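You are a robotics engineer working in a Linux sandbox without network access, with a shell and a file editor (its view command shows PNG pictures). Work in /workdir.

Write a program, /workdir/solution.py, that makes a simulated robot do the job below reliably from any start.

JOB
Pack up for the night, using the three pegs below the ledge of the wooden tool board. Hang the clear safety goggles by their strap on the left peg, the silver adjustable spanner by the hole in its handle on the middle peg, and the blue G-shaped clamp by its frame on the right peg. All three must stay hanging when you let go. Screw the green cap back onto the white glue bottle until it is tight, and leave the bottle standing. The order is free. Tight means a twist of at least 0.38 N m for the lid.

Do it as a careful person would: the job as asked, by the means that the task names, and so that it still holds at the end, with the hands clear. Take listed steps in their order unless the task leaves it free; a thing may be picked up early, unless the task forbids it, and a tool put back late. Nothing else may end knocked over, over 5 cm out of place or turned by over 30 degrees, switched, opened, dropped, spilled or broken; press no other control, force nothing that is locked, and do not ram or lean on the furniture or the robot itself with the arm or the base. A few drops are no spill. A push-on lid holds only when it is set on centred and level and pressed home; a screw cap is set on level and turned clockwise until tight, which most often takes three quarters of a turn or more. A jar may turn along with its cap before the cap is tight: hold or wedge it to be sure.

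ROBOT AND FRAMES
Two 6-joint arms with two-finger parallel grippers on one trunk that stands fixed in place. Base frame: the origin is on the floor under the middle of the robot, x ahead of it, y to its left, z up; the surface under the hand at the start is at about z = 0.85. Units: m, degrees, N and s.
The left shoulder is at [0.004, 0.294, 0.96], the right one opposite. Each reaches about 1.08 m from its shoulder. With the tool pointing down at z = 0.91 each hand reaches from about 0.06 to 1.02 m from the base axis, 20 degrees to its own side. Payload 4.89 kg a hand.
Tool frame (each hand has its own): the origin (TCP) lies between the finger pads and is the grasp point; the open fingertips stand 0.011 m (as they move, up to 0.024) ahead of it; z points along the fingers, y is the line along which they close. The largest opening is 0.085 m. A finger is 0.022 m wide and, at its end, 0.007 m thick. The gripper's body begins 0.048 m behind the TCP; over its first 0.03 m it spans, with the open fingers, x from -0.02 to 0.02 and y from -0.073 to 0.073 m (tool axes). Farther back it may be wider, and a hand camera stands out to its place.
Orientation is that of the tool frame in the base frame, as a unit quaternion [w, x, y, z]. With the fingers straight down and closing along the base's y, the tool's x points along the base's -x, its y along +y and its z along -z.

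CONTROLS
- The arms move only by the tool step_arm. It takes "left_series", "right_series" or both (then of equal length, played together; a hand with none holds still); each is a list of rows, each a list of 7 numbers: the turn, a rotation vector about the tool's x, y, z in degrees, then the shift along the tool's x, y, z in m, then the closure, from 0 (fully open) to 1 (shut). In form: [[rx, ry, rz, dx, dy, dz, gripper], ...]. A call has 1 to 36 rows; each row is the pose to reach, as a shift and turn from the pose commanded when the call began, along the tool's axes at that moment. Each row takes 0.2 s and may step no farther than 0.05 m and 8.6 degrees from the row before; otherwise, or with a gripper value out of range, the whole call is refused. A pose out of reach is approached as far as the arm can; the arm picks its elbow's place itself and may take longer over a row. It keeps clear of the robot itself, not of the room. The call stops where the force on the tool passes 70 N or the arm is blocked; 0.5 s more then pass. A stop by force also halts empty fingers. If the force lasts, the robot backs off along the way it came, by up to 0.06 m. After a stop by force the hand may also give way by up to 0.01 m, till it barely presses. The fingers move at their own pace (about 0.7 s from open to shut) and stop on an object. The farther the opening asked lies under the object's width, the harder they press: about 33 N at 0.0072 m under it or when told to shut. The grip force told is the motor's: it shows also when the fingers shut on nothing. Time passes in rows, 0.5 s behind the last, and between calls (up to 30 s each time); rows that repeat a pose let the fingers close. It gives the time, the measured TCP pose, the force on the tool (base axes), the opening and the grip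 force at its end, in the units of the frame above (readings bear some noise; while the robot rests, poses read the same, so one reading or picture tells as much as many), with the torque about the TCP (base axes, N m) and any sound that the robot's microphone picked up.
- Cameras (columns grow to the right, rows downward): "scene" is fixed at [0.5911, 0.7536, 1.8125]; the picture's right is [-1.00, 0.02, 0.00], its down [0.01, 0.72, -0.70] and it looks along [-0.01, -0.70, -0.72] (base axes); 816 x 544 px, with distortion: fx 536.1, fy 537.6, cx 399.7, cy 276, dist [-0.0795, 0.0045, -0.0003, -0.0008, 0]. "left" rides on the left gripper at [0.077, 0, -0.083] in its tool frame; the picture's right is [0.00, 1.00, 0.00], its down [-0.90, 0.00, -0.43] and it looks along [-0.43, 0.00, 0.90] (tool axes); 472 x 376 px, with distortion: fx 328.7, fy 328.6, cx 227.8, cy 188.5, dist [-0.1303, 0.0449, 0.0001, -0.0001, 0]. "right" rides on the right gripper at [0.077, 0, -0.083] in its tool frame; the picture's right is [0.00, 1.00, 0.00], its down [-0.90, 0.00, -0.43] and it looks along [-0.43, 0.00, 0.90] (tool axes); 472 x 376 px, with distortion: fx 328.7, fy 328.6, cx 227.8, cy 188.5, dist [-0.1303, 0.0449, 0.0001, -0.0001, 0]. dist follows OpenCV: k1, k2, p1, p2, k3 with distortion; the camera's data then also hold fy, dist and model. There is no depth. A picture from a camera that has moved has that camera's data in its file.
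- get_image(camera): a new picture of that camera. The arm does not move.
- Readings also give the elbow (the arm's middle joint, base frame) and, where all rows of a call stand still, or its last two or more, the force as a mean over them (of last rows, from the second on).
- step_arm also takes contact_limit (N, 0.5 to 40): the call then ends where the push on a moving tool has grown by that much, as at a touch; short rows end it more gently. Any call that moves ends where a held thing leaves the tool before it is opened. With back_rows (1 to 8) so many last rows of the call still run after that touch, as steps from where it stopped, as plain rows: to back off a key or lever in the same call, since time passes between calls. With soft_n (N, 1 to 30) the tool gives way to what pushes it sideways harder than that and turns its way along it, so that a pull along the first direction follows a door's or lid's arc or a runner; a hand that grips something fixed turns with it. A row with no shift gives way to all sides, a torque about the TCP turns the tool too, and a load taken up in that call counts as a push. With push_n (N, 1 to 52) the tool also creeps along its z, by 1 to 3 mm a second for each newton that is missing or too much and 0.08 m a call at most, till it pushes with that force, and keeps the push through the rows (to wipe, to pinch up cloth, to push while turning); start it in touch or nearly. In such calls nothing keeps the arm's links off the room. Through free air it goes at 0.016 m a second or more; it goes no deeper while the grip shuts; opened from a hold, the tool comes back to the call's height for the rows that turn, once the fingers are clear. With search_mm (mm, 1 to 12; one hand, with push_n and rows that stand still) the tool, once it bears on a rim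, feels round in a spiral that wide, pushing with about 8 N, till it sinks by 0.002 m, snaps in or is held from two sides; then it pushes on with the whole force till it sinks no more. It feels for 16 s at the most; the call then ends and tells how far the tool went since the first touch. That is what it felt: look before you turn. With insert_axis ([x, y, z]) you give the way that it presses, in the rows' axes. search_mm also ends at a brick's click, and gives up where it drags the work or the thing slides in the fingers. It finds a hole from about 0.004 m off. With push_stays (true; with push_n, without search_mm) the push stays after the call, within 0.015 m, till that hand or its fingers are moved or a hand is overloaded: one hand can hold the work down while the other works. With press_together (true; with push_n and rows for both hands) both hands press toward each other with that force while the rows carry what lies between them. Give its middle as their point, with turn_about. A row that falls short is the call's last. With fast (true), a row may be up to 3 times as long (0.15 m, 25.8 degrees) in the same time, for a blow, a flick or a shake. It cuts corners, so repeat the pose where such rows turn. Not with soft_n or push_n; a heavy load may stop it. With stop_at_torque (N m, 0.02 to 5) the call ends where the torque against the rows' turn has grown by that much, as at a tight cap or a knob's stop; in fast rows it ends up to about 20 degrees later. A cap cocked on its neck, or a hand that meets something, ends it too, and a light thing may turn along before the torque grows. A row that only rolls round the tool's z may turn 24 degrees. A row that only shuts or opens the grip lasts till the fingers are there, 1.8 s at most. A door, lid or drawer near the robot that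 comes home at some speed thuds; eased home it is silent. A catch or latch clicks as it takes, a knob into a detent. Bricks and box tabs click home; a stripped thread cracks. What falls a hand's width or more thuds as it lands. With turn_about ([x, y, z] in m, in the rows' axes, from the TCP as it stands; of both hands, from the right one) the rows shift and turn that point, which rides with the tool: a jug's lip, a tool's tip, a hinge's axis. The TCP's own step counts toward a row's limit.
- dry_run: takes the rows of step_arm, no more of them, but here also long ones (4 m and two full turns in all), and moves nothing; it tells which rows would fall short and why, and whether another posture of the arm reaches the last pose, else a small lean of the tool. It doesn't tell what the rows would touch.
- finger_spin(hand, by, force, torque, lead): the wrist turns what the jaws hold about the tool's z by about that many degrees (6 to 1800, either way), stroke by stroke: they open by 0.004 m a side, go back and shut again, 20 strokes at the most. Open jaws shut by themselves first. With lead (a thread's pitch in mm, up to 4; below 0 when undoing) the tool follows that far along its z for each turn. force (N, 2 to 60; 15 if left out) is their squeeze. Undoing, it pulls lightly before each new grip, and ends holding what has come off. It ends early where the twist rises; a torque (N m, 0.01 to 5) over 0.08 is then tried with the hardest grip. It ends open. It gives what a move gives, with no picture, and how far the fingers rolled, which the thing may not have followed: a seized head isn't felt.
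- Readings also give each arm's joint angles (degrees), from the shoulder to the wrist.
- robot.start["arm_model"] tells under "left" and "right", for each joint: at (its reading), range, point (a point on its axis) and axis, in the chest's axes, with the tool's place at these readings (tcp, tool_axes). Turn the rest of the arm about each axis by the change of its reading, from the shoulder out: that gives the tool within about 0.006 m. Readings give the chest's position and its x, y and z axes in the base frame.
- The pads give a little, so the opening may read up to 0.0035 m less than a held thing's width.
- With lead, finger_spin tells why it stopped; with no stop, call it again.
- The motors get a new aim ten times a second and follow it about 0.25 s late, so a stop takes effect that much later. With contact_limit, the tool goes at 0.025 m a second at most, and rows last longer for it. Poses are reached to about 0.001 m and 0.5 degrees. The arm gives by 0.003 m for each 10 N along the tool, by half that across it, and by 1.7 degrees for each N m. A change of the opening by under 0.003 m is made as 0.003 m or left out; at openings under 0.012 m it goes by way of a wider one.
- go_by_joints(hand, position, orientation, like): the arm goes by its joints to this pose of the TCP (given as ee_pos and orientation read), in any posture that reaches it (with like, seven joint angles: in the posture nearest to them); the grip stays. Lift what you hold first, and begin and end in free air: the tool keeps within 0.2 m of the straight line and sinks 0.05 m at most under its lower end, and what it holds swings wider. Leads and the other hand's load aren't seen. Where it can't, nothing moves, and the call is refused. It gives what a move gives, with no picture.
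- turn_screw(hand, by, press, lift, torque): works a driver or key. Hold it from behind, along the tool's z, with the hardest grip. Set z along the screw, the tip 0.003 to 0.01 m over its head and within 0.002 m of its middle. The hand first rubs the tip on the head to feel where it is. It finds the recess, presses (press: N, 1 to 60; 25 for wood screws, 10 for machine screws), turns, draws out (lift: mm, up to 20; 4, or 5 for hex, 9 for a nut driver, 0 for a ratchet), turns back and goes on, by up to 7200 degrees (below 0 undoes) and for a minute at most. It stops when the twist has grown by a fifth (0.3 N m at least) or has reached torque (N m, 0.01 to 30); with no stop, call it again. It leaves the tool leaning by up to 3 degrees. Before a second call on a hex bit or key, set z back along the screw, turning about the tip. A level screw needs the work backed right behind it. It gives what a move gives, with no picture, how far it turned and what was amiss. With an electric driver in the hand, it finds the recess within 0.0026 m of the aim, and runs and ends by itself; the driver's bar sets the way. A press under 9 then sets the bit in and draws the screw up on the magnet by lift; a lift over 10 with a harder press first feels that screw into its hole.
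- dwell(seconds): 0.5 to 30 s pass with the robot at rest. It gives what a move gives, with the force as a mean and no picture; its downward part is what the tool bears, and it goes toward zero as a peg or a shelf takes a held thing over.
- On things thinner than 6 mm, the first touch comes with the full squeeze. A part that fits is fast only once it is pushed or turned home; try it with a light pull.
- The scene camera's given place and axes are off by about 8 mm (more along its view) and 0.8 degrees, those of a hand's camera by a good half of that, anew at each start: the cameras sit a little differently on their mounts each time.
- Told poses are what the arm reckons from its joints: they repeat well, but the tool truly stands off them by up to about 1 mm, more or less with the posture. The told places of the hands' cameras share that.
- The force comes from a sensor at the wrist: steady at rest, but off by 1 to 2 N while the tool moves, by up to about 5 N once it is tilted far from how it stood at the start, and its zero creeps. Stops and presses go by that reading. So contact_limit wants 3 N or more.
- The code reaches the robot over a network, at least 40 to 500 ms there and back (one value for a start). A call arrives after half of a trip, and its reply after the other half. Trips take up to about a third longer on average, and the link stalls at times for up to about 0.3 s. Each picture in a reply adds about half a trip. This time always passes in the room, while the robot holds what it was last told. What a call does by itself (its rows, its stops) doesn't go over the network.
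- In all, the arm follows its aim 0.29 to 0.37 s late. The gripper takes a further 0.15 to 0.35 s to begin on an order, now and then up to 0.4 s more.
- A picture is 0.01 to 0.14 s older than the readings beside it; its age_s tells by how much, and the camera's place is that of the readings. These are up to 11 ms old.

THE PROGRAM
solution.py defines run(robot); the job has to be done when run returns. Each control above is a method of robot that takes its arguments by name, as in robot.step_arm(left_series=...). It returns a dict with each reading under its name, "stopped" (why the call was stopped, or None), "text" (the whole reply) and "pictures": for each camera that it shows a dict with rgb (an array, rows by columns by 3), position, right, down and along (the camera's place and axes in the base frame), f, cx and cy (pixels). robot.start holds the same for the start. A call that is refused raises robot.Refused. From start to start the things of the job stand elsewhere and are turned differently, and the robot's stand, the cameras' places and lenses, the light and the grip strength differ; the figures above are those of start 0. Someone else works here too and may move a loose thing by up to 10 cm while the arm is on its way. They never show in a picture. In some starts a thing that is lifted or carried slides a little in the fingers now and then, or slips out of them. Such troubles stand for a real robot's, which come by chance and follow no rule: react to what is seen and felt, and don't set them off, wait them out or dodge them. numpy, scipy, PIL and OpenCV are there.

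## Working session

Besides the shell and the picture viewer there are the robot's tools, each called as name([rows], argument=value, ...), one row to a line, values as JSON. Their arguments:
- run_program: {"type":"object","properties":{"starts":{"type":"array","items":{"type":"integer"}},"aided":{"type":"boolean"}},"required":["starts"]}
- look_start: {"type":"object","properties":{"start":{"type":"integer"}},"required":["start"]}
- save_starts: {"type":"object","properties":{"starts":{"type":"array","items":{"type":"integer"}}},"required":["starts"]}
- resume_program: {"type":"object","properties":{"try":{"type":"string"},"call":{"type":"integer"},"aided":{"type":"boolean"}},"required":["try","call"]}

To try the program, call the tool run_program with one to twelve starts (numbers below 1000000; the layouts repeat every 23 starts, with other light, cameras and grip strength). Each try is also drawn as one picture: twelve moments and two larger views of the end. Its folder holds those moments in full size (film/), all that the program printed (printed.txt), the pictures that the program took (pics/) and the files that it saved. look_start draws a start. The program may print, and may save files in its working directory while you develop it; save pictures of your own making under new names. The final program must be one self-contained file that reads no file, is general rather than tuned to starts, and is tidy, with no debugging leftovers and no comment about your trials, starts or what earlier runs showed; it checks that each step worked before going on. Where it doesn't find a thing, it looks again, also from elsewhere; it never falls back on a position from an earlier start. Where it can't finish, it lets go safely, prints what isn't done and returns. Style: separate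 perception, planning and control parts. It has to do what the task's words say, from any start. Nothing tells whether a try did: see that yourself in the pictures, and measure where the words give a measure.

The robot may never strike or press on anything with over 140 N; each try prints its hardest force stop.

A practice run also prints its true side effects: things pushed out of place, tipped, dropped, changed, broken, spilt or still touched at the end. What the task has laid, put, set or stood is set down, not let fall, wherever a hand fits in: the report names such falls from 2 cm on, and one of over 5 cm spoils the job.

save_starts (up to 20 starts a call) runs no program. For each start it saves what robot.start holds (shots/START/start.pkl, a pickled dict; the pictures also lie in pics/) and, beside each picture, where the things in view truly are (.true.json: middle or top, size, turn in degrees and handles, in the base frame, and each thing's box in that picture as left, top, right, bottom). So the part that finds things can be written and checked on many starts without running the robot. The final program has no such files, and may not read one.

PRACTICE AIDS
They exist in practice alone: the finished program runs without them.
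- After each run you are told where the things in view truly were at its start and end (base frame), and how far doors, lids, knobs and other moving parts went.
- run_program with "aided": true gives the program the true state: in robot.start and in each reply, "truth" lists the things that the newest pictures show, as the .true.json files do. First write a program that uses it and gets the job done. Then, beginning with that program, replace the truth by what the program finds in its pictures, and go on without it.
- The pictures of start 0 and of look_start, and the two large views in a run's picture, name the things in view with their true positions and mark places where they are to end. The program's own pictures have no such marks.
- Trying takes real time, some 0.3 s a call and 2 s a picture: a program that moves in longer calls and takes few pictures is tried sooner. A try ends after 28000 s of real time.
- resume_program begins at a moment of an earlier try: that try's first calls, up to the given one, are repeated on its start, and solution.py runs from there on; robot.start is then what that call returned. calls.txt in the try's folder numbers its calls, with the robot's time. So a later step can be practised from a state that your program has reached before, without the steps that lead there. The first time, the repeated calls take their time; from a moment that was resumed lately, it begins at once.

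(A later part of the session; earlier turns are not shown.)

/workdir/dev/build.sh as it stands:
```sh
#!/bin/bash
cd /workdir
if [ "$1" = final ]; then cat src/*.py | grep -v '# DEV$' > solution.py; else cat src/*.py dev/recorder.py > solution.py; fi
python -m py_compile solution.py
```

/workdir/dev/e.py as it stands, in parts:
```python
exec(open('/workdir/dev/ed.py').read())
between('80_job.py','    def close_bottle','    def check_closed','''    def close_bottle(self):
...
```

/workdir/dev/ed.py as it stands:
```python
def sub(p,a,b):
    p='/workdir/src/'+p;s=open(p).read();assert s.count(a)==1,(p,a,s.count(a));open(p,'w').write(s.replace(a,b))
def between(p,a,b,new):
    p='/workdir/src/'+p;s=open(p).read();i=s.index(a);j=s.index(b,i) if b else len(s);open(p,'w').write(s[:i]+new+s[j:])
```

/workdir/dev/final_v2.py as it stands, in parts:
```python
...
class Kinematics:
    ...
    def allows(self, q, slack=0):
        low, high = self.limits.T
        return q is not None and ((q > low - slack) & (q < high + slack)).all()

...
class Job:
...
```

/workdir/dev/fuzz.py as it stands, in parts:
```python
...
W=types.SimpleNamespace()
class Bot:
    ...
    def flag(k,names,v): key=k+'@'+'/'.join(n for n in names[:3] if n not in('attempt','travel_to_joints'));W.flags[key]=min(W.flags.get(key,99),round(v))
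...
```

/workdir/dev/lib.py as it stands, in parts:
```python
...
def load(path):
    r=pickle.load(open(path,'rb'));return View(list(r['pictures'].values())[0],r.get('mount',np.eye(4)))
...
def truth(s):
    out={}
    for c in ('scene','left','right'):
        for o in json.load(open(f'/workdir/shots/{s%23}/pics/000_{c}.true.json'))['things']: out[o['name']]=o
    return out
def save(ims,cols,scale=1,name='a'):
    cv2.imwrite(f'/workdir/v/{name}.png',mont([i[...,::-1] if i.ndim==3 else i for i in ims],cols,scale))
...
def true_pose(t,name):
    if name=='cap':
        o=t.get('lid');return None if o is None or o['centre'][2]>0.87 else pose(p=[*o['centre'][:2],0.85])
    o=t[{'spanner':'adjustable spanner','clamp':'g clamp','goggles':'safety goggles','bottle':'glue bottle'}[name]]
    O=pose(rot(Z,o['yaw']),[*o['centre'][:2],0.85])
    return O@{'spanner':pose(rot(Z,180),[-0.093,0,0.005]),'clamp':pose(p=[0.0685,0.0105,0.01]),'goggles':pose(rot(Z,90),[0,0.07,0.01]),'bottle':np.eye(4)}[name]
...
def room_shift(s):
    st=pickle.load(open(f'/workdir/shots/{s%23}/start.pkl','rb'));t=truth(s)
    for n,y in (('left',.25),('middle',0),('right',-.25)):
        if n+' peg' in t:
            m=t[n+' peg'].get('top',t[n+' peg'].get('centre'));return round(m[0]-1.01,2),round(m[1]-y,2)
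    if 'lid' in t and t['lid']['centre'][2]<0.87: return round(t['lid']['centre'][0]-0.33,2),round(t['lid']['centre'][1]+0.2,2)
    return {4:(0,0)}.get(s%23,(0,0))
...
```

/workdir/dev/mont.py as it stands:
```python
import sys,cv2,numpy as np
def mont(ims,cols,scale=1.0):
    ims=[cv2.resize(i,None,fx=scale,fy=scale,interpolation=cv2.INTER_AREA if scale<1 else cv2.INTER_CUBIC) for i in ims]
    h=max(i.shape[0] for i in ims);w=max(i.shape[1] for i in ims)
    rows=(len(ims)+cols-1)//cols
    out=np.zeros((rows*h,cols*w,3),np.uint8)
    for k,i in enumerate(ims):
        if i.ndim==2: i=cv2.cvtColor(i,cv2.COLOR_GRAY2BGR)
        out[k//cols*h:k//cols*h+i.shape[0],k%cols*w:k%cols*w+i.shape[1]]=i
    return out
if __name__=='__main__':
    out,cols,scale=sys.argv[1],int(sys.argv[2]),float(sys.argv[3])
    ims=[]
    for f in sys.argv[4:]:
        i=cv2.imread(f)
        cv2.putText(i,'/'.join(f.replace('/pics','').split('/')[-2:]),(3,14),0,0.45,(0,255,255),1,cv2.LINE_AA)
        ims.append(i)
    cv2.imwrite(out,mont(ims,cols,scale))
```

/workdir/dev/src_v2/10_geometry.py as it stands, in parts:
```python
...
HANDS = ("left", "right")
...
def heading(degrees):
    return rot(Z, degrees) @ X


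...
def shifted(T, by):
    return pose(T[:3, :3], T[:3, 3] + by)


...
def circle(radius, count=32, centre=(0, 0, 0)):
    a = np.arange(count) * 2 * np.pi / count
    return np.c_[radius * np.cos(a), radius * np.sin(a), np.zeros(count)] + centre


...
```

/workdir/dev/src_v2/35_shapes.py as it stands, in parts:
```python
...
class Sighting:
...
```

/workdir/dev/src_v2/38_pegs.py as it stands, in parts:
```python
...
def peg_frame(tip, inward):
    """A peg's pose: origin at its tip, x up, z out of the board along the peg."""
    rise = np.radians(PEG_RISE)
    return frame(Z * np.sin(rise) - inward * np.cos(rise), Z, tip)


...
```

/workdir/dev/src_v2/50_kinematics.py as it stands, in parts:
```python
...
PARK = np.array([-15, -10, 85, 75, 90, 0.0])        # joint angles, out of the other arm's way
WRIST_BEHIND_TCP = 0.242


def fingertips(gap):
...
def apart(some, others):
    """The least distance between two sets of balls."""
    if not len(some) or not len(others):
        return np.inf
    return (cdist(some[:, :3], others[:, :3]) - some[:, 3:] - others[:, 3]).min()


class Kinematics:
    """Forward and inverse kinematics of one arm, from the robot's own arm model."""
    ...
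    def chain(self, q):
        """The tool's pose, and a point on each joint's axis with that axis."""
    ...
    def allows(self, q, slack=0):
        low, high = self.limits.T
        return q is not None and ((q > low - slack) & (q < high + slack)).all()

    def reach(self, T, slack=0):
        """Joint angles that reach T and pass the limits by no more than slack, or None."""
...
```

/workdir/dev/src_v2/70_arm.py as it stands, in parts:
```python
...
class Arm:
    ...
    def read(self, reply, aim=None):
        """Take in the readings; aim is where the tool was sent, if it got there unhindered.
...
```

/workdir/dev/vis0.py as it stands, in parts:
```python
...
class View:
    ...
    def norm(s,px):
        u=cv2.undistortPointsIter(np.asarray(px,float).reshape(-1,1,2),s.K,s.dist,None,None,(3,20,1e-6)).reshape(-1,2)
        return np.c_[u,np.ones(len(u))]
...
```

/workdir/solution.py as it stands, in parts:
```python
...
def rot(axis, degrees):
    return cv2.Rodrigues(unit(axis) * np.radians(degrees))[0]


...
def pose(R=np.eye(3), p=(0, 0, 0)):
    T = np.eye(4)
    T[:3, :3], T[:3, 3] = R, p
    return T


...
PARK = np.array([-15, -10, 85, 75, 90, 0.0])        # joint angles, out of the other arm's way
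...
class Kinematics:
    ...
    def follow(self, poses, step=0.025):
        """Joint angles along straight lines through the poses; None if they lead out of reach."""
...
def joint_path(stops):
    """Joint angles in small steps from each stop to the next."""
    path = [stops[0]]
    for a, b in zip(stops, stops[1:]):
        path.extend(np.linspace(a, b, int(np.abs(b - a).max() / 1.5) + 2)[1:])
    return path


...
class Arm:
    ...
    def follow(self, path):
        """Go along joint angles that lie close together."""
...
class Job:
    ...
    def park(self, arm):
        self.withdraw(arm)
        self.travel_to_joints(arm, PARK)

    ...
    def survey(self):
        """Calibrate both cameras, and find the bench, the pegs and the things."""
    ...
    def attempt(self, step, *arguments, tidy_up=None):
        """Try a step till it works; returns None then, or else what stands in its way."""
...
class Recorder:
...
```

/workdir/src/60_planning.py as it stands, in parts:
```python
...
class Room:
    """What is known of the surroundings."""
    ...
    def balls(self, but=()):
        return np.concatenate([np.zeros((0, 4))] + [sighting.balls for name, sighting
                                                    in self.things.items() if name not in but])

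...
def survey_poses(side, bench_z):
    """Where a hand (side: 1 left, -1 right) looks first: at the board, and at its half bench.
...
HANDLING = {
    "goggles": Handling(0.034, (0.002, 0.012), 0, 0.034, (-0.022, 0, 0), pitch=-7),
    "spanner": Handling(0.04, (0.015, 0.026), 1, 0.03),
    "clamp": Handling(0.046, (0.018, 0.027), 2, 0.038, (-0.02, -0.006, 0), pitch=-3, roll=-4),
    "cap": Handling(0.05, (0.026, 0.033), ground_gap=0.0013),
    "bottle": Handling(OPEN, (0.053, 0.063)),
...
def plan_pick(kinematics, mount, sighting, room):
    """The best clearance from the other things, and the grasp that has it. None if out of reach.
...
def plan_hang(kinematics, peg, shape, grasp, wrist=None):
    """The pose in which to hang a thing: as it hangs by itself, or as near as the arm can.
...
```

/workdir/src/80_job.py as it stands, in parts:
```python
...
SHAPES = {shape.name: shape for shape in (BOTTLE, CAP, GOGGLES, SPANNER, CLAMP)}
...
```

```bash
cd /workdir; cat dev/fuzz.py; python - <<'E'
exec(open('dev/lib.py').read())
st=pickle.load(open('shots/0/start.pkl','rb'))
k=Kinematics(st,'left')
print(k.limits.T, k.points[:3])
print('hit',k.chain(np.array([-63.1,-55.2,101.3,46.3,89.5,-48.2]))[1][2:5])
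print('q1  ',*['%5d'%q for q in range(-60,31,10)])
for q0 in range(-90,91,15):
    print('%4d'%q0,*['%5.2f'%np.hypot(*(k.chain(np.array([q0,q1,90,90,90,0.]))[1][2][:2]-[-0.1,0])) for q1 in range(-60,31,10)])
for side,h in ((1,'left'),(-1,'right')):
    kk=Kinematics(st,h)
    for T in sum(survey_poses(side,0.85),[]): print(h,np.round(kk.reach(T)[:2]) if kk.reach(T) is not None else None,end=' ')
E
```

```text
import os;os.environ['OMP_NUM_THREADS']='1';os.environ['OPENBLAS_NUM_THREADS']='1'
exec(open('/workdir/dev/lib.py').read())
cv2.setNumThreads(1)
import io,contextlib,types
W=types.SimpleNamespace()
class Bot:
    Refused=KeyboardInterrupt
    def __init__(s,st): s.start=st;s.last={'left_grip_force':0,'right_grip_force':0}
    def note(s,*a,**k):
        if a[0] in('aside',): W.log.append(f'aside{np.linalg.norm(a[1])*1000:.0f}')
        if a[0]=='SETBACK': W.log.append('<<'+a[1]+'>>')
        if a[0]=='plan': W.log.append(f'{a[1][:2]}{a[2][0]}{a[3]*1000:.0f}'+('' if a[4] else '*'))
        if a[0]=='hang': W.log.append('r%d,y%d'%tuple(np.round(a[3][[2,0]])))
def who():
    f=sys._getframe(2);names=[]
    while f:
        if isinstance(f.f_locals.get('self'),Job): names.append(f.f_code.co_name)
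        f=f.f_back
    return names
def play(s,poses,**o):
    names=who();K=s.kinematics
    for i,T in enumerate(poses):
        q=K.solve(T,s.q)
        if q is None: W.flag('noik',names,0);q=s.q
        elif not K.allows(q,2.5): 
            over=np.maximum(K.limits[:,0]-q,q-K.limits[:,1])-2.5
            if over.argmax() not in (2,4) or over.max()>5: W.flag('limit%d'%over.argmax(),names,-over.max())
        s.q=q;s.T=s.sensed=T
        if i%2==0 or i==len(poses)-1:
            up,lo,tool=K.balls(q,s.carried());other=W.job.other(s)
            d=apart(np.r_[up,lo,tool],np.concatenate(other.kinematics.balls(other.q,hand_balls(other.gap))))
            if d<0.005: W.flag('arms',names,d*1000)
            for n,t in W.true.items():
                if n==W.target and (names[0] in('come_down_to','pick_up','put_back','withdraw') or n=='bottle' ) : continue
                if n=='bottle' and 'close_bottle' in names and names[0] not in ('travel_to_joints','come_down_to','pick_up'): continue
                d=apart(np.r_[lo,tool],t.balls)
                if d<0.002: W.flag('hit '+n,names,d*1000)
    return None
def feel(s,goal,force=4,step=0.001):
    n=who()[0];touch=False
    if n=='pick_up' and step==0.001: goal=shifted(goal,0.006*Z);touch=True
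    if n in('put_back','move_bottle'): goal=shifted(goal,0.004*Z);touch=True
    if n=='lower_onto_peg': goal=shifted(goal,0.01*Z);touch=True
    if n=='seat_cap': goal=shifted(goal,0.0245*Z);touch=True
    if n=='grip_bottle': W.target='bottle'
    s.play(straight(s.T,goal,0.02,5));return touch
def grip(s,o):
    s.opening=s.gap=float(np.clip(o,0,OPEN))
def take(s,load,opening=0):
    s.opening=opening;s.gap=np.mean(HANDLING[load.shape.name].widths);s.load=load
    t=W.true.pop(load.shape.name,None)
    if t and load.shape.name!='bottle' and W.rng.random()<0.15 and load.shape.name not in W.putback: W.putback[load.shape.name]=True
def release(s,o):
    l=s.load;s.load=None;s.grip(o);T=s.T@inverse(l.grasp);W.target=l.shape.name
    if T[2,3]<0.9: W.true[l.shape.name]=Sighting(l.shape,T)
Arm.play,Arm.feel,Arm.grip,Arm.take,Arm.release=play,feel,grip,take,release
Arm.look=lambda s:types.SimpleNamespace(tool=s.T);Arm.wait=lambda s,t:None
def noisy(t): return Sighting(t.shape,t.T@pose(rot(Z,0 if t.shape.round else W.rng.normal(0,0.5)),np.r_[W.rng.normal(0,0.0008,2),0]),1.5)
def measure_on_bench(views,s):
    n=s.shape.name
    if n not in W.true: return Sighting(s.shape,s.T,1)
    if who()[1:2]==['come_down_to']:
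        W.target=n
        if n in W.moves and W.rng.random()<0.5:
            W.moves.remove(n)
            for _ in range(50):
                t=W.true[n];m=t.middle;new=Sighting(t.shape,pose(p=m+W.rng.uniform(0.04,0.1)*heading(W.rng.uniform(0,360)))@pose(rot(Z,0 if t.shape.round else W.rng.normal(0,5)))@pose(p=-m)@t.T)
                if ok(new,W.true,0.01): W.true[n]=new;W.log.append('moved');break
    t=W.true[n]
    return noisy(t) if np.linalg.norm(t.middle-s.middle)<0.012 else Sighting(s.shape,s.T,0)
def locate(views,shape,*a): return noisy(W.true[shape.name])
def measure_in_hand(view,shape,grasp):
    if W.putback.get(shape.name): W.putback[shape.name]=False;return grasp,0
    sw=W.rng.choice([0,0,0,-3,-5,-12,-20]) if shape.name=='spanner' and who()[1]=='bring_to_peg' and not W.swung else -W.rng.random()*3
    if shape.name=='spanner': W.swung=True
    P=pose(p=[0,0,0.018]);return grasp@P@pose(rot(Y,sw),[W.rng.random()*0.002,0,0])@inverse(P),1
measure_peg=lambda v,p:p;spanner_unmoved=lambda *a:True;measure_hanging=lambda v,s,T:(T,1)
def turn_cap(s,arm,deg,step,**o):
    stiff=False
    if o:
        if W.turned+deg>252: deg=252-W.turned;stiff=True
        W.turned+=deg
    elif step==3: arm.moment=arm.moment+[0,0,0.2]
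    n=int(abs(deg)/20)+1;arm.play([arm.T@pose(rot(Z,deg*(i+1)/n)) for i in range(n)]);return deg,stiff
Job.turn_cap=turn_cap
_seat=Job.seat_cap
def seat(s,arm,neck):
    r=_seat(s,arm,neck)
    if W.putback.get('cap'): W.putback['cap']=False;return False
    return r
Job.seat_cap=seat
def ok(new,things,gap):
    b=new.balls
    if (b[:,0]-b[:,3]).min()<W.dx+0.20 or (b[:,0]+b[:,3]).max()>W.dx+0.53 or np.abs(b[:,1]-W.dy).max()>0.52: return False
    f=lambda b:b*[1,1,0,1]
    return all(apart(f(b),f(t.balls))>gap for n,t in things.items() if n!=new.shape.name)
def survey(s):
    for a in s.arms: a.q=PARK.copy();a.T=a.sensed=a.kinematics.forward(PARK)
    s.room=Room(0.85,[peg_frame([0.971+W.dx,W.dy+y,1.2275],X) for y in (0.25,0,-0.25)])
    s.room.things={n:noisy(t) for n,t in W.true.items()}
Job.survey=survey
def one(seed):
    rng=W.rng=np.random.default_rng(seed);W.dx,W.dy=rng.choice([-0.05,0,0.05],2);W.true={};W.log=[];W.flags={};W.target=None;W.turned=0;W.putback={};W.swung=False
    def flag(k,names,v): key=k+'@'+'/'.join(n for n in names[:3] if n not in('attempt','travel_to_joints'));W.flags[key]=min(W.flags.get(key,99),round(v))
    W.flag=flag
    R={'cap':(.33,.33,-.2,-.2),'spanner':(.33,.46,-.11,.0),'clamp':(.31,.43,-.47,-.3),'goggles':(.30,.42,.12,.33),'bottle':(.30,.49,-.34,-.02)}
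    while len(W.true)<5:
        W.true={}
        for n,(a,b,c,d) in R.items():
            for _ in range(100):
                sh=SHAPES[n];T=pose(rot(Z,0 if sh.round else rng.uniform(0,360)),[rng.uniform(a,b)+W.dx,rng.uniform(c,d)+W.dy,0.85])
                T=T@{'spanner':pose(rot(Z,180),[-0.093,0,0.005]),'clamp':pose(p=[0.0685,0.0105,0.01]),'goggles':pose(rot(Z,90),[0,0.07,0.01])}.get(n,np.eye(4))
                if ok(Sighting(sh,T),W.true,GAP): W.true[n]=Sighting(sh,T);break
    W.first=dict(W.true)
    W.moves=[n for n in ('goggles','spanner','clamp','cap') if rng.random()<0.12]
    st=pickle.load(open(f'/workdir/shots/{seed%23}/start.pkl','rb'));t0=time.time()
    W.job=Job(Bot(st))
    with contextlib.redirect_stdout(io.StringIO()): undone=W.job.carry_out()
    log=[k for k,_ in itertools.groupby(W.log)]
    print(seed,'FAIL' if undone else 'ok',W.dx,W.dy,' '.join(log).replace("<<the load does not lie in the fingers as it should>>","PB").replace("<<the cap would not go over the neck>>","PB")[:400],W.flags or '','%.0fs'%(time.time()-t0),flush=True)
GAP=0.016
if __name__=='__main__' and len(sys.argv)>2:
    for seed in range(int(sys.argv[1]),int(sys.argv[2])): one(seed)
[[-167.5  -92.5   14.   -63.5   15.  -172.5]
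 [ 167.5  109.5  161.5  270.5  165.   172.5]] [[ 0.0601  0.4199  0.96  ]
 [ 0.0044  0.2936  0.96  ]
 [-0.0055  0.4412  1.3794]]
hit [[-0.0916  0.1055  1.2025]
 [ 0.0362  0.3574  1.4744]
 [ 0.1494  0.2999  1.4744]]
q1     -60   -50   -40   -30   -20   -10     0    10    20    30
 -90  0.17  0.19  0.22  0.27  0.32  0.38  0.45  0.52  0.59  0.65
 -75  0.10  0.13  0.18  0.24  0.31  0.38  0.45  0.52  0.59  0.66
 -60  0.10  0.13  0.18  0.24  0.31  0.38  0.45  0.52  0.59  0.66
 -45  0.18  0.20  0.22  0.27  0.32  0.38  0.45  0.52  0.58  0.65
 -30  0.28  0.28  0.29  0.31  0.34  0.39  0.44  0.50  0.57  0.63
 -15  0.37  0.36  0.36  0.36  0.38  0.40  0.44  0.49  0.54  0.59
   0  0.46  0.44  0.43  0.42  0.41  0.42  0.44  0.47  0.51  0.56
  15  0.55  0.52  0.50  0.47  0.45  0.44  0.44  0.46  0.48  0.51
  30  0.62  0.59  0.56  0.52  0.49  0.46  0.44  0.44  0.44  0.46
  45  0.68  0.65  0.61  0.57  0.52  0.48  0.44  0.42  0.40  0.40
  60  0.74  0.70  0.65  0.60  0.55  0.49  0.44  0.40  0.37  0.35
  75  0.78  0.74  0.69  0.63  0.57  0.51  0.45  0.39  0.34  0.30
  90  0.80  0.76  0.71  0.65  0.59  0.52  0.45  0.38  0.31  0.26
left [12. -1.] left [31. 18.] left [15. 17.] left [34. 13.] left [14. -5.] left [ 41. -28.] left [ 9. -1.] left [  7. -15.] left [ 31. -12.] right [12. -1.] right [31. 19.] right [15. 17.] right [21.  0.] right [ -5. -12.] right [  7. -51.] right [-9. -7.] right [-15. -21.] right [  9. -26.] 
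```

View /workdir/runs/042_start812/film.png

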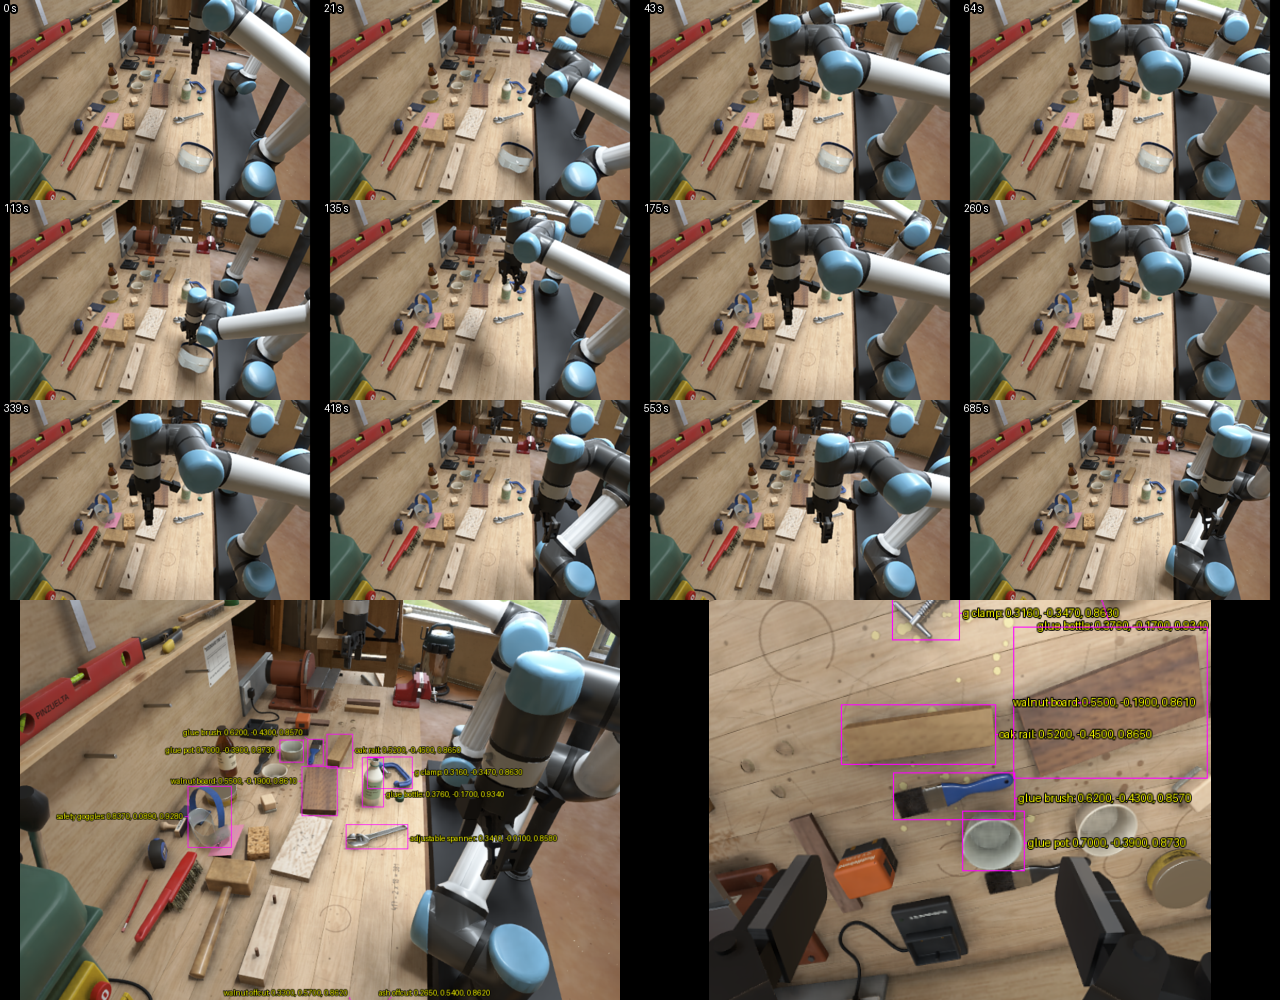

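```bash
cd /workdir; nproc; python - <<'E'
s=open('dev/fuzz.py').read()
if 'mast' not in s:
    s=s.replace("            d=apart(np.r_[up,lo,tool],np.concatenate(other","            e=np.hypot(*(K.chain(q)[1][2][:2]-[-0.1,0]))\n            if e<0.19: W.flag('mast',names,e*100)\n            d=apart(np.r_[up,lo,tool],np.concatenate(other")
    open('dev/fuzz.py','w').write(s)
E
N=$(nproc); for i in $(seq 0 $((N-1))); do timeout 500 python dev/fuzz.py $((i*40)) $((i*40+40)) > /tmp/fz$i.txt 2>&1 & done; wait; cat /tmp/fz*.txt | wc -l; cat /tmp/fz*.txt | grep -c FAIL; cat /tmp/fz*.txt | grep -E "mast|FAIL|Error" | cut -c1-260 | head -30
```

```text
2
80
0
30 ok -0.05 -0.05 gol173 r0,y0 spl116 r5,y0 clr4* r-4,y0 car40 {'mast@travel/come_down_to': 12, 'mast@travel/come_down_to/pick_up': 12, 'mast@come_down_to/pick_up/hang': 10, 'mast@pick_up/hang': 10, 'mast@travel/bring_to_peg': 16} 5s
35 ok -0.05 0.0 gol138 r0,y0 spr42 r12,y0 r-5,y0 clr55 moved <<there is no free way for the arm>> clr54 clr10 r-4,y0 car36 {'mast@view_from_above/look_for': 16} 7s
```

```bash
cd /workdir; python - <<'E'
exec(open('dev/lib.py').read())
ims=[]
for s in (0,1,2,3):
    p=json.load(open(f'shots/{s}/pics/000_scene.json'));im=cv2.imread(f'shots/{s}/pics/000_scene.png')[...,::-1].copy()
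    R=np.array([p['right'],p['down'],p['along']]);K=np.array([[p['f'],0,p['cx']],[0,p.get('fy',p['f']),p['cy']],[0,0,1]])
    for x,c in ((0,(255,0,0)),(-0.1,(0,255,0)),(-0.2,(255,255,0))):
        P=np.array([[x,0,z] for z in np.arange(0.8,1.5,0.05)])
        px=cv2.projectPoints((P-p['position'])@R.T,np.zeros(3),np.zeros(3),K,np.array(p['dist']))[0][:,0]
        for q in px: cv2.circle(im,tuple(np.int32(q)),3,c,-1)
    ims.append(im)
save(ims,2,0.8)
E
```

```text
(no output)
```

View /workdir/v/a.png

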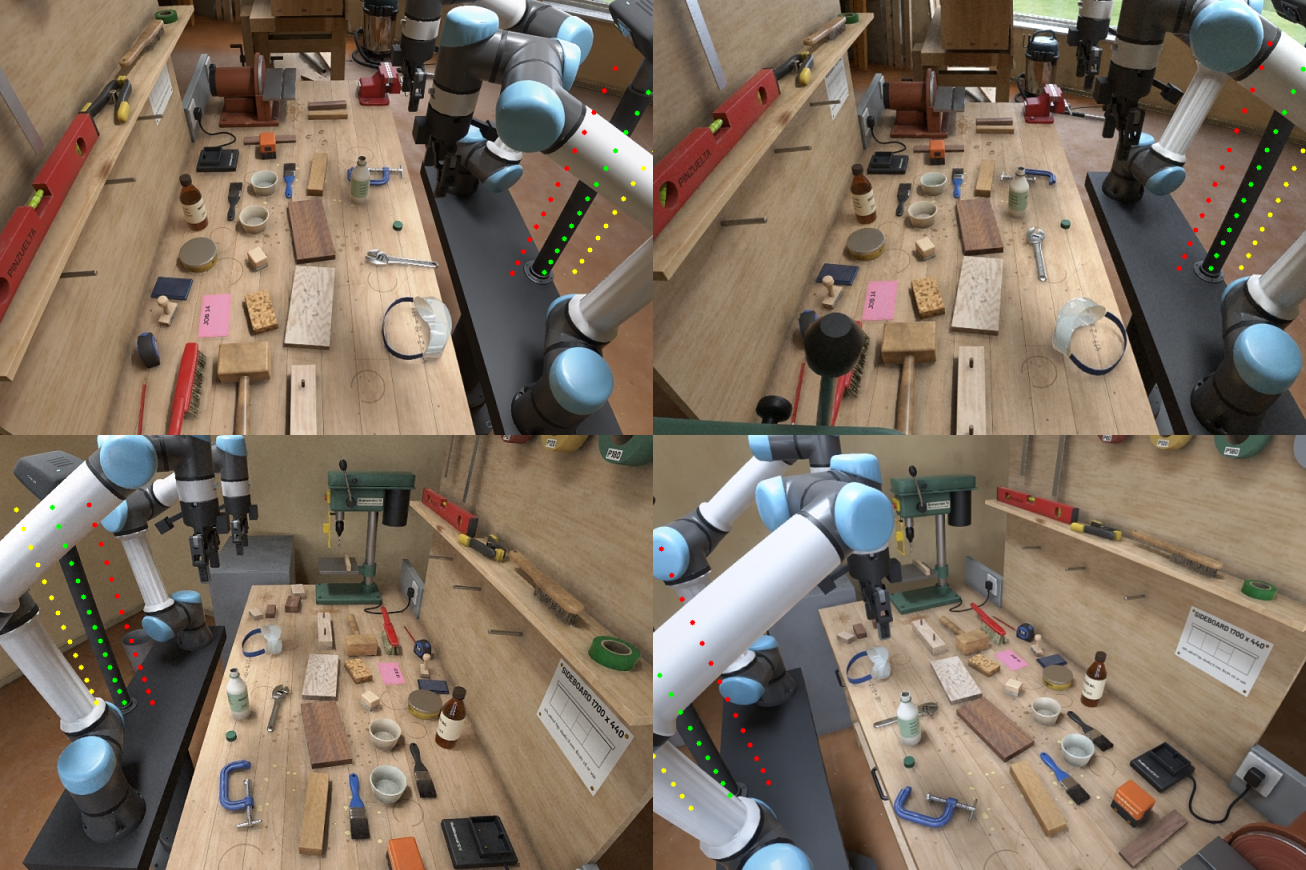

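```bash
cd /workdir; python - <<'E'
exec(open('/workdir/dev/ed.py').read())
sub('50_kinematics.py','''WRIST_BEHIND_TCP = 0.242
''','''WRIST_BEHIND_TCP = 0.242
MAST = (-0.1, 0.0)                                  # the upright post behind the shoulders
''')
sub('50_kinematics.py','''        low, high = self.limits.T
        return q is not None and ((q > low - slack) & (q < high + slack)).all()
''','''        """Whether the joints keep within their limits, and the elbow off the mast."""
        low, high = self.limits.T
        return (q is not None and ((q > low - slack) & (q < high + slack)).all()
                and np.linalg.norm(self.chain(q)[1][2, :2] - MAST) > 0.145 - 0.007 * slack)
''')
E
sed -i 's/if e<0.19: W.flag/if e<0.135: W.flag/; s/^def locate(views,shape,\*a): /def locate(views,shape,*a): /' dev/fuzz.py
for i in 0 1; do timeout 570 python dev/fuzz.py $((i*200+20)) $((i*200+220)) > /tmp/fz$i.txt 2>&1 & done; wait; cat /tmp/fz*.txt | wc -l; cat /tmp/fz*.txt | grep -c FAIL; cat /tmp/fz*.txt | grep -E "^30 |\{|FAIL|Error" | cut -c1-300 | head -30
```

```text
78
1
30 FAIL -0.05 -0.05 gol173 r0,y0 spl116 r5,y0 <<neither hand can get at the clamp>> car39  33s
34 ok -0.05 -0.05 gol135 r0,y0 PB gol136 r0,y0 spr104 r12,y0 r17,y0 clr10 r-9,y0 car36 moved car51 {'limit5@hang/carry_out': 0, 'limit5@check_hanging/hang': 0} 14s
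57 ok -0.05 0.05 gol98 r0,y0 spl15 r-12,y0 clr61 r-9,y0 car119 {'limit5@hang/carry_out': 0, 'limit5@check_hanging/hang': 0} 6s
239 ok 0.05 -0.05 gol69 r0,y0 spr26 r-8,y0 r-5,y0 clr105 r-9,y0 car-23 aside47 car20 moved car-26 aside44 car17 {'noik@thread_spanner/hang': 0} 19s
```

```bash
cd /workdir; cat > dev/t_reach.py <<'E'
import os;os.environ['OMP_NUM_THREADS']='1';os.environ['OPENBLAS_NUM_THREADS']='1'
exec(open('/workdir/dev/lib.py').read())
name=sys.argv[1];rng=np.random.default_rng(1);st=pickle.load(open('/workdir/shots/0/start.pkl','rb'))
K={h:Kinematics(st,h) for h in HANDS};order=HANDS[::-1] if name=='clamp' else HANDS
n=0;bad=[];t0=time.time()
for rep in range(7):
  for s in range(23):
    try: T=true_pose(truth(s),name)
    except KeyError: continue
    dx,dy=room_shift(s);room=Room(0.85,[peg_frame([0.971+dx,dy+y,1.2275],X) for y in (0.25,0,-0.25)])
    if rep: T=shifted(T,rng.uniform(0.04,0.1)*heading(rng.uniform(0,360)))
    sg=Sighting(SHAPES[name],T)
    if (sg.balls[:,0]-sg.balls[:,3]).min()<dx+0.20: continue
    n+=1
    def can():
        for h in order:
            p=plan_pick(K[h],np.eye(4),sg,room)
            if p and plan_hang(K[h],room.pegs[HANDLING[name].peg],sg.shape,p[2]) is not None: return True
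        return False
    if not can():
        keep=MAST;MAST=(-9,0);old=can();MAST=keep
        print(rep,s,np.round(sg.middle,3),'old rule:',old,flush=True)
print(name,n,'%.0f s'%(time.time()-t0))
E
timeout 560 python dev/t_reach.py clamp > /tmp/r1.txt 2>&1 & timeout 560 python dev/t_reach.py goggles > /tmp/r2.txt 2>&1; wait; cat /tmp/r1.txt /tmp/r2.txt
```

```text
clamp 151 37 s
goggles 142 27 s
```

```bash
cd /workdir; dev/build.sh
```

```text
(no output)
```

run_program(starts=[1324,1204,814,812], aided=true)

```text
start 1324: the program ran to its end; ended at 501 s after 229 calls; force stops 0; side effects: none; picture: runs/043_start1324/film.png
truly, at the start (base frame, m): g clamp middle [0.421, -0.412, 0.863], turned 122.0 degrees; right peg top [1.01, -0.3, 1.229], turned -90.0 degrees; adjustable spanner middle [0.447, -0.078, 0.858], turned -90.0 degrees; middle peg top [1.01, -0.05, 1.229], turned -90.0 degrees; safety goggles middle [0.4, 0.249, 0.887], turned -20.0 degrees; left peg top [1.01, 0.2, 1.229], turned -90.0 degrees; glue bottle middle [0.337, -0.08, 0.934], turned 56.0 degrees; lid middle [0.33, -0.25, 0.858], turned -90.0 degrees
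truly, at the end (base frame, m): g clamp middle [1.009, -0.306, 1.154], turned -95.0 degrees; right peg top [1.01, -0.3, 1.229], turned -90.0 degrees; adjustable spanner middle [0.998, -0.048, 1.132], turned 122.0 degrees; middle peg top [1.01, -0.05, 1.229], turned -90.0 degrees; safety goggles middle [1.002, 0.201, 1.151], turned -97.0 degrees; left peg top [1.01, 0.2, 1.229], turned -90.0 degrees; glue bottle middle [0.338, -0.081, 0.934], turned 55.0 degrees; drill stop button middle [0.635, 0.684, 1.325], slid to -0.0 (shut 0.0, open 0.004); drill guard middle [0.652, 0.702, 1.189], turned to 0.0 degrees (shut 0.0, open 100.0); drill feed lever middle [0.724, 0.622, 1.376], turned to -0.0 degrees (shut 0.0, open 100.0); drill quill middle [0.7, 0.7, 1.284], slid to -0.0 (shut 0.0, open 0.06); oak rail middle [0.57, -0.5, 0.865], turned -97.0 degrees; dowelled rail middle [0.62, 0.33, 0.87], turned -90.0 degrees; walnut offcut middle [0.38, 0.52, 0.862], turned -90.0 degrees; lid middle [0.338, -0.081, 1.014], turned 14.0 degrees; walnut board middle [0.6, -0.24, 0.861], turned -82.0 degrees
truly, parts that move: right dowel slides from 0 (shut) to 14 (open) mm: 0 at the start, 0 to 0 on the way, 0 at the end; left dowel slides from 0 (shut) to 14 (open) mm: 0 at the start, 0 to 0 on the way, 0 at the end; drill feed lever turns from 0 (shut) to 100 (open) degrees: -0 at the start, -0 to -0 on the way, -0 at the end; drill chuck turns from 0 (shut) to 360 (open) degrees: 0 at the start, 0 to 0 on the way, 0 at the end; drill quill slides from 0 (shut) to 60 (open) mm: -0 at the start, -0 to -0 on the way, -0 at the end; left bench drawer slides from 0 (shut) to 360 (open) mm: 0 at the start, 0 to 0 on the way, 0 at the end; middle bench drawer slides from 0 (shut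) to 360 (open) mm: 0 at the start, 0 to 0 on the way, 0 at the end; drill stop button slides from 0 (shut) to 4 (open) mm: -0 at the start, -0 to -0 on the way, -0 at the end
The cap is tightened to 0.53 N m.
Done.

start 1204: the program ran to its end; ended at 542 s after 238 calls; force stops 0; side effects: none; picture: runs/043_start1204/film.png
truly, at the start (base frame, m): g clamp middle [0.408, -0.422, 0.863], turned 91.0 degrees; adjustable spanner middle [0.447, -0.134, 0.858], turned -112.0 degrees; safety goggles middle [0.364, 0.188, 0.887], turned 5.0 degrees; glue bottle middle [0.325, -0.168, 0.934], turned -176.0 degrees; lid middle [0.33, -0.25, 0.858], turned -90.0 degrees
truly, at the end (base frame, m): g clamp middle [1.009, -0.306, 1.154], turned -94.0 degrees; adjustable spanner middle [0.999, -0.05, 1.132], turned -156.0 degrees; safety goggles middle [1.0, 0.2, 1.151], turned -90.0 degrees; left peg top [1.01, 0.2, 1.229], turned -90.0 degrees; drill stop button middle [0.635, 0.684, 1.325], slid to -0.0 (shut 0.0, open 0.004); drill guard middle [0.652, 0.702, 1.189], turned to 0.0 degrees (shut 0.0, open 100.0); drill feed lever middle [0.724, 0.622, 1.376], turned to -0.0 degrees (shut 0.0, open 100.0); drill chuck middle [0.7, 0.7, 1.192], turned to 0.0 degrees (shut 0.0, open 360.0); drill quill middle [0.7, 0.7, 1.284], slid to -0.0 (shut 0.0, open 0.06); oak rail middle [0.57, -0.5, 0.865], turned -97.0 degrees; dowelled rail middle [0.62, 0.33, 0.87], turned -90.0 degrees; walnut offcut middle [0.38, 0.52, 0.862], turned -90.0 degrees; walnut block middle [0.48, 0.58, 0.867], turned -96.0 degrees; walnut board middle [0.6, -0.24, 0.861], turned -82.0 degrees; ash offcut middle [0.315, 0.49, 0.862], turned -60.0 degrees;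 glue brush middle [0.67, -0.48, 0.857], turned -90.0 degrees
truly, parts that move: right dowel slides from 0 (shut) to 14 (open) mm: 0 at the start, 0 to 0 on the way, 0 at the end; left dowel slides from 0 (shut) to 14 (open) mm: 0 at the start, 0 to 0 on the way, 0 at the end; drill feed lever turns from 0 (shut) to 100 (open) degrees: -0 at the start, -0 to -0 on the way, -0 at the end; drill stop button slides from 0 (shut) to 4 (open) mm: -0 at the start, -0 to -0 on the way, -0 at the end; drill guard turns from 0 (shut) to 100 (open) degrees: 0 at the start, 0 to 0 on the way, 0 at the end; drill chuck turns from 0 (shut) to 360 (open) degrees: 0 at the start, 0 to 0 on the way, 0 at the end; drill quill slides from 0 (shut) to 60 (open) mm: -0 at the start, -0 to -0 on the way, -0 at the end; middle bench drawer slides from 0 (shut) to 360 (open) mm: 0 at the start, 0 to 0 on the way, 0 at the end
The cap is tightened to 0.60 N m.
Done.

start 814: the program ran to its end; ended at 460 s after 240 calls; force stops 0; side effects: none; picture: runs/043_start814/film.png
truly, at the start (base frame, m): g clamp middle [0.345, -0.437, 0.863], turned -86.0 degrees; adjustable spanner middle [0.396, -0.067, 0.858], turned -143.0 degrees; safety goggles middle [0.38, 0.195, 0.887], turned -26.0 degrees; glue bottle middle [0.48, -0.26, 0.934], turned -90.0 degrees; lid middle [0.33, -0.25, 0.858], turned -90.0 degrees
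truly, at the end (base frame, m): g clamp middle [1.005, -0.305, 1.154], turned -101.0 degrees; adjustable spanner middle [0.999, -0.05, 1.132], turned -150.0 degrees; safety goggles middle [1.001, 0.2, 1.151], turned -98.0 degrees; glue bottle middle [0.481, -0.261, 0.934], turned -90.0 degrees; lid middle [0.481, -0.261, 1.014], turned -38.0 degrees; left dowel middle [0.62, 0.4, 0.898], slid to 0.0 (shut 0.0, open 0.014); right dowel middle [0.62, 0.26, 0.898], slid to 0.0 (shut 0.0, open 0.014); dowelled rail middle [0.62, 0.33, 0.87], turned -90.0 degrees; oak rail middle [0.57, -0.5, 0.865], turned -97.0 degrees; walnut board middle [0.6, -0.24, 0.861], turned -82.0 degrees; glue brush middle [0.67, -0.48, 0.857], turned -90.0 degrees
truly, parts that move: right dowel slides from 0 (shut) to 14 (open) mm: 0 at the start, 0 to 0 on the way, 0 at the end; left dowel slides from 0 (shut) to 14 (open) mm: 0 at the start, 0 to 0 on the way, 0 at the end
Setback: the spanner slipped out of the fingers.
The cap is tightened to 0.56 N m.
Done.

start 812: the program ran to its end; ended at 472 s after 228 calls; force stops 0; side effects: none; picture: runs/043_start812/film.png
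truly, at the start (base frame, m): g clamp middle [0.316, -0.347, 0.863], turned 122.0 degrees; right peg top [0.96, -0.25, 1.229], turned -90.0 degrees; adjustable spanner middle [0.341, -0.01, 0.858], turned 34.0 degrees; middle peg top [0.96, 0.0, 1.229], turned -90.0 degrees; safety goggles middle [0.291, 0.269, 0.887], turned 165.0 degrees; left peg top [0.96, 0.25, 1.229], turned -90.0 degrees; glue bottle middle [0.376, -0.17, 0.934], turned -52.0 degrees; lid middle [0.28, -0.2, 0.858], turned -90.0 degrees
truly, at the end (base frame, m): g clamp middle [0.957, -0.256, 1.154], turned -99.0 degrees; right peg top [0.96, -0.25, 1.229], turned -90.0 degrees; adjustable spanner middle [0.951, 0.001, 1.131], turned 165.0 degrees; middle peg top [0.96, 0.0, 1.229], turned -90.0 degrees; safety goggles middle [0.953, 0.249, 1.151], turned -98.0 degrees; left peg top [0.96, 0.25, 1.229], turned -90.0 degrees; glue bottle middle [0.395, -0.17, 0.934], turned -53.0 degrees; left dowel middle [0.57, 0.45, 0.898], slid to 0.0 (shut 0.0, open 0.014); right dowel middle [0.57, 0.31, 0.898], slid to 0.0 (shut 0.0, open 0.014); drill feed lever middle [0.674, 0.672, 1.376], turned to -0.0 degrees (shut 0.0, open 100.0); drill stop button middle [0.585, 0.734, 1.325], slid to -0.0 (shut 0.0, open 0.004); oak rail middle [0.52, -0.45, 0.865], turned -97.0 degrees; dowelled rail middle [0.57, 0.38, 0.87], turned -90.0 degrees; drill guard middle [0.602, 0.752, 1.189], turned to 0.0 degrees (shut 0.0, open 100.0); glue brush middle [0.62, -0.43, 0.857], turned -90.0 degrees; glue pot middle [0.7, -0.39, 0.873], turned -90.0 degrees
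truly, parts that move: right dowel slides from 0 (shut) to 14 (open) mm: 0 at the start, 0 to 0 on the way, 0 at the end; left dowel slides from 0 (shut) to 14 (open) mm: 0 at the start, 0 to 0 on the way, 0 at the end; drill feed lever turns from 0 (shut) to 100 (open) degrees: -0 at the start, -0 to -0 on the way, -0 at the end; drill stop button slides from 0 (shut) to 4 (open) mm: -0 at the start, -0 to -0 on the way, -0 at the end; drill guard turns from 0 (shut) to 100 (open) degrees: 0 at the start, 0 to 0 on the way, 0 at the end
The cap is tightened to 0.56 N m.
Done.
```

```bash
cd /workdir; dev/build.sh; cat >> solution.py <<'E'

def run(robot):
    robot = Recorder(robot)
    job = Job(robot)
    job.left.follow(joint_path([job.left.q, PARK]))
    job.survey()
    job.room.things.pop("goggles", None)
    job.sources["goggles"] = pose(rot(Z, -20), [0.4, 0.249, job.room.bench_z]) @ pose(rot(Z, 90), [0, 0.07, 0.01])
    job.lost["goggles"] = np.array([0.62, 0.3, 1.2])
    print(job.attempt(job.hang, "goggles", tidy_up=job.recover))
    job.park(job.left)
E
```

```text
(no output)
```

resume_program(try="038_start1324", call=57, aided=true)

```text
start 1324: the program ran to its end; ended at 565 s after 195 calls; force stops 0; side effects: goggles was dropped, not set down; picture: runs/044_start1324/film.png
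truly, at the start (base frame, m): g clamp middle [0.421, -0.412, 0.863], turned 122.0 degrees; right peg top [1.01, -0.3, 1.229], turned -90.0 degrees; adjustable spanner middle [0.447, -0.078, 0.858], turned -90.0 degrees; middle peg top [1.01, -0.05, 1.229], turned -90.0 degrees; safety goggles middle [0.4, 0.249, 0.887], turned -20.0 degrees; left peg top [1.01, 0.2, 1.229], turned -90.0 degrees; glue bottle middle [0.337, -0.08, 0.934], turned 56.0 degrees; lid middle [0.33, -0.25, 0.858], turned -90.0 degrees
truly, at the end (base frame, m): g clamp middle [0.421, -0.412, 0.863], turned 122.0 degrees; right peg top [1.01, -0.3, 1.229], turned -90.0 degrees; adjustable spanner middle [0.447, -0.078, 0.858], turned -90.0 degrees; middle peg top [1.01, -0.05, 1.229], turned -90.0 degrees; safety goggles middle [0.997, 0.198, 1.152], turned -87.0 degrees; left peg top [1.01, 0.2, 1.229], turned -90.0 degrees; glue bottle middle [0.337, -0.08, 0.934], turned 56.0 degrees; drill stop button middle [0.635, 0.684, 1.325], slid to -0.0 (shut 0.0, open 0.004); drill guard middle [0.652, 0.702, 1.189], turned to 0.0 degrees (shut 0.0, open 100.0); drill feed lever middle [0.724, 0.622, 1.376], turned to -0.0 degrees (shut 0.0, open 100.0); drill quill middle [0.7, 0.7, 1.284], slid to -0.0 (shut 0.0, open 0.06); dowelled rail middle [0.608, 0.33, 0.87], turned -88.0 degrees; oak rail middle [0.57, -0.5, 0.865], turned -97.0 degrees; walnut board middle [0.6, -0.24, 0.861], turned -82.0 degrees; ash offcut middle [0.308, 0.49, 0.862], turned -64.0 degrees; lid middle [0.33, -0.25, 0.858], turned -90.0 degrees
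truly, parts that move: right dowel slides from 0 (shut) to 14 (open) mm: 0 at the start, 0 to 0 on the way, 0 at the end; left dowel slides from 0 (shut) to 14 (open) mm: 0 at the start, 0 to 0 on the way, -0 at the end; drill feed lever turns from 0 (shut) to 100 (open) degrees: -0 at the start, -0 to -0 on the way, -0 at the end; drill chuck turns from 0 (shut) to 360 (open) degrees: 0 at the start, 0 to 0 on the way, 0 at the end; drill quill slides from 0 (shut) to 60 (open) mm: -0 at the start, -0 to -0 on the way, -0 at the end; left bench drawer slides from 0 (shut) to 360 (open) mm: 0 at the start, 0 to 0 on the way, 0 at the end; drill belt lid turns from 0 (shut) to 105 (open) degrees: -0 at the start, -0 to -0 on the way, -0 at the end; drill stop button slides from 0 (shut) to 4 (open) mm: -0 at the start, -0 to -0 on the way, -0 at the end
Setback: the fingers did not get down round the goggles.
Setback: the goggles slipped out of the fingers.
Setback: the load does not lie in the fingers as it should.
Setback: the load does not lie in the fingers as it should.
None
```

```bash
cd /workdir; sed -n '/found clamp/,$p' runs/044_start1324/log.txt | grep -v "still\|plan" | cut -c1-130 | head -40
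```

```text
c42 t219 v18 found clamp 1.2811 False @[ 0.3758 -0.3606  0.8597] 122.7
c48 t256 v21 found goggles 0.8631 False @[0.5707 0.3222 0.8597] 172.3
c56 t269 v24 touch goggles True False [-0.0043  0.0047  0.0381]
c56 t269 v24 SETBACK the fingers did not get down round the goggles
c65 t281 v27 found goggles 0.9121 False @[0.5677 0.312  0.8597] 175.0
c65 t281 v27 higher goggles 1.0529 True [0.4276 0.0333 0.9034] @[0.5678 0.3137 0.8951] 174.2
c65 t281 v27 higher goggles 1.2184 True [0.4215 0.0351 0.9062] @[0.5681 0.315  0.8955] 173.2
c65 t281 v27 higher goggles 1.0634 True [0.4164 0.0336 0.9086] @[0.5678 0.3144 0.8971] 174.0
c73 t304 v30 touch goggles True True [ 0.0003 -0.0009  0.0121]
c75 t307 v30    truth safety goggles [638. 311. 904.  92.  17.]
c75 t307 v30 took goggles 0.0059 29.0000
c76 t309 v30    truth safety goggles [637. 311. 922.  93.  25.]
c77 t312 v30    truth safety goggles [ 623.  308. 1126.   89.   52.]
c78 t314 v30    truth safety goggles [398. 414. 898.  83.  11.]
c78 t314 v30    stopped stopped in row 10 (left hand): the held thing left the tool; the commanded pose is now the measured one
c78 t314 v30    sound thud
c78 t314 v30 SETBACK the goggles slipped out of the fingers
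c86 t324 v33 found goggles 0.8448 False @[0.3118 0.4312 0.8597] 167.1
c95 t338 v37 found goggles 0.9983 False @[0.3238 0.4194 0.8597] 172.8
c104 t355 v40 touch goggles True False [ 0.0002  0.0001 -0.0011]
c106 t358 v40    truth safety goggles [402. 411. 906.  80.   7.]
c106 t358 v40 took goggles 0.0051 26.2000
c107 t360 v40    truth safety goggles [402. 411. 937.  80.   7.]
c108 t363 v40    truth safety goggles [ 401.  411. 1223.   80.    9.]
c108 t363 v40 hang goggles left [ 0. -7. -0.] [  2.5309  50.7978  57.4325 200.2304  92.3325 127.1452]
c109 t370 v40    truth safety goggles [ 751.  293. 1167. -104.   83.]
c110 t372 v40    truth safety goggles [ 773.  222. 1163. -101.  102.]
c112 t373 v41 inhand goggles 0.3333 [ 0.0153 -0.0008  0.0063] [ -0.1161 -21.5077   0.2319] 0.0051 @[0.8062 0.231  1.2308] 171.0
c113 t385 v41    truth safety goggles [ 497.  461. 1254.  114.    6.]
c114 t387 v41    truth safety goggles [ 405.  409. 1225.   78.   18.]
c116 t390 v41    truth safety goggles [ 405.  407. 1036.   78.   16.]
c117 t398 v41    truth safety goggles [405. 408. 965.  78.  16.]
c118 t405 v41    truth safety goggles [404. 408. 915.  78.  16.]
c119 t406 v41    truth safety goggles [401. 414. 898.  87.  10.]
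c121 t411 v41 SETBACK the load does not lie in the fingers as it should
c131 t426 v44 touch goggles True False [0.0006 0.0001 0.0003]
c133 t429 v44    truth safety goggles [405. 410. 908.  83.   7.]
c133 t429 v44 took goggles 0.0051 26.6000
c134 t430 v44    truth safety goggles [404. 410. 938.  83.   7.]
c135 t434 v44    truth safety goggles [ 406.  408. 1224.   83.   11.]
```

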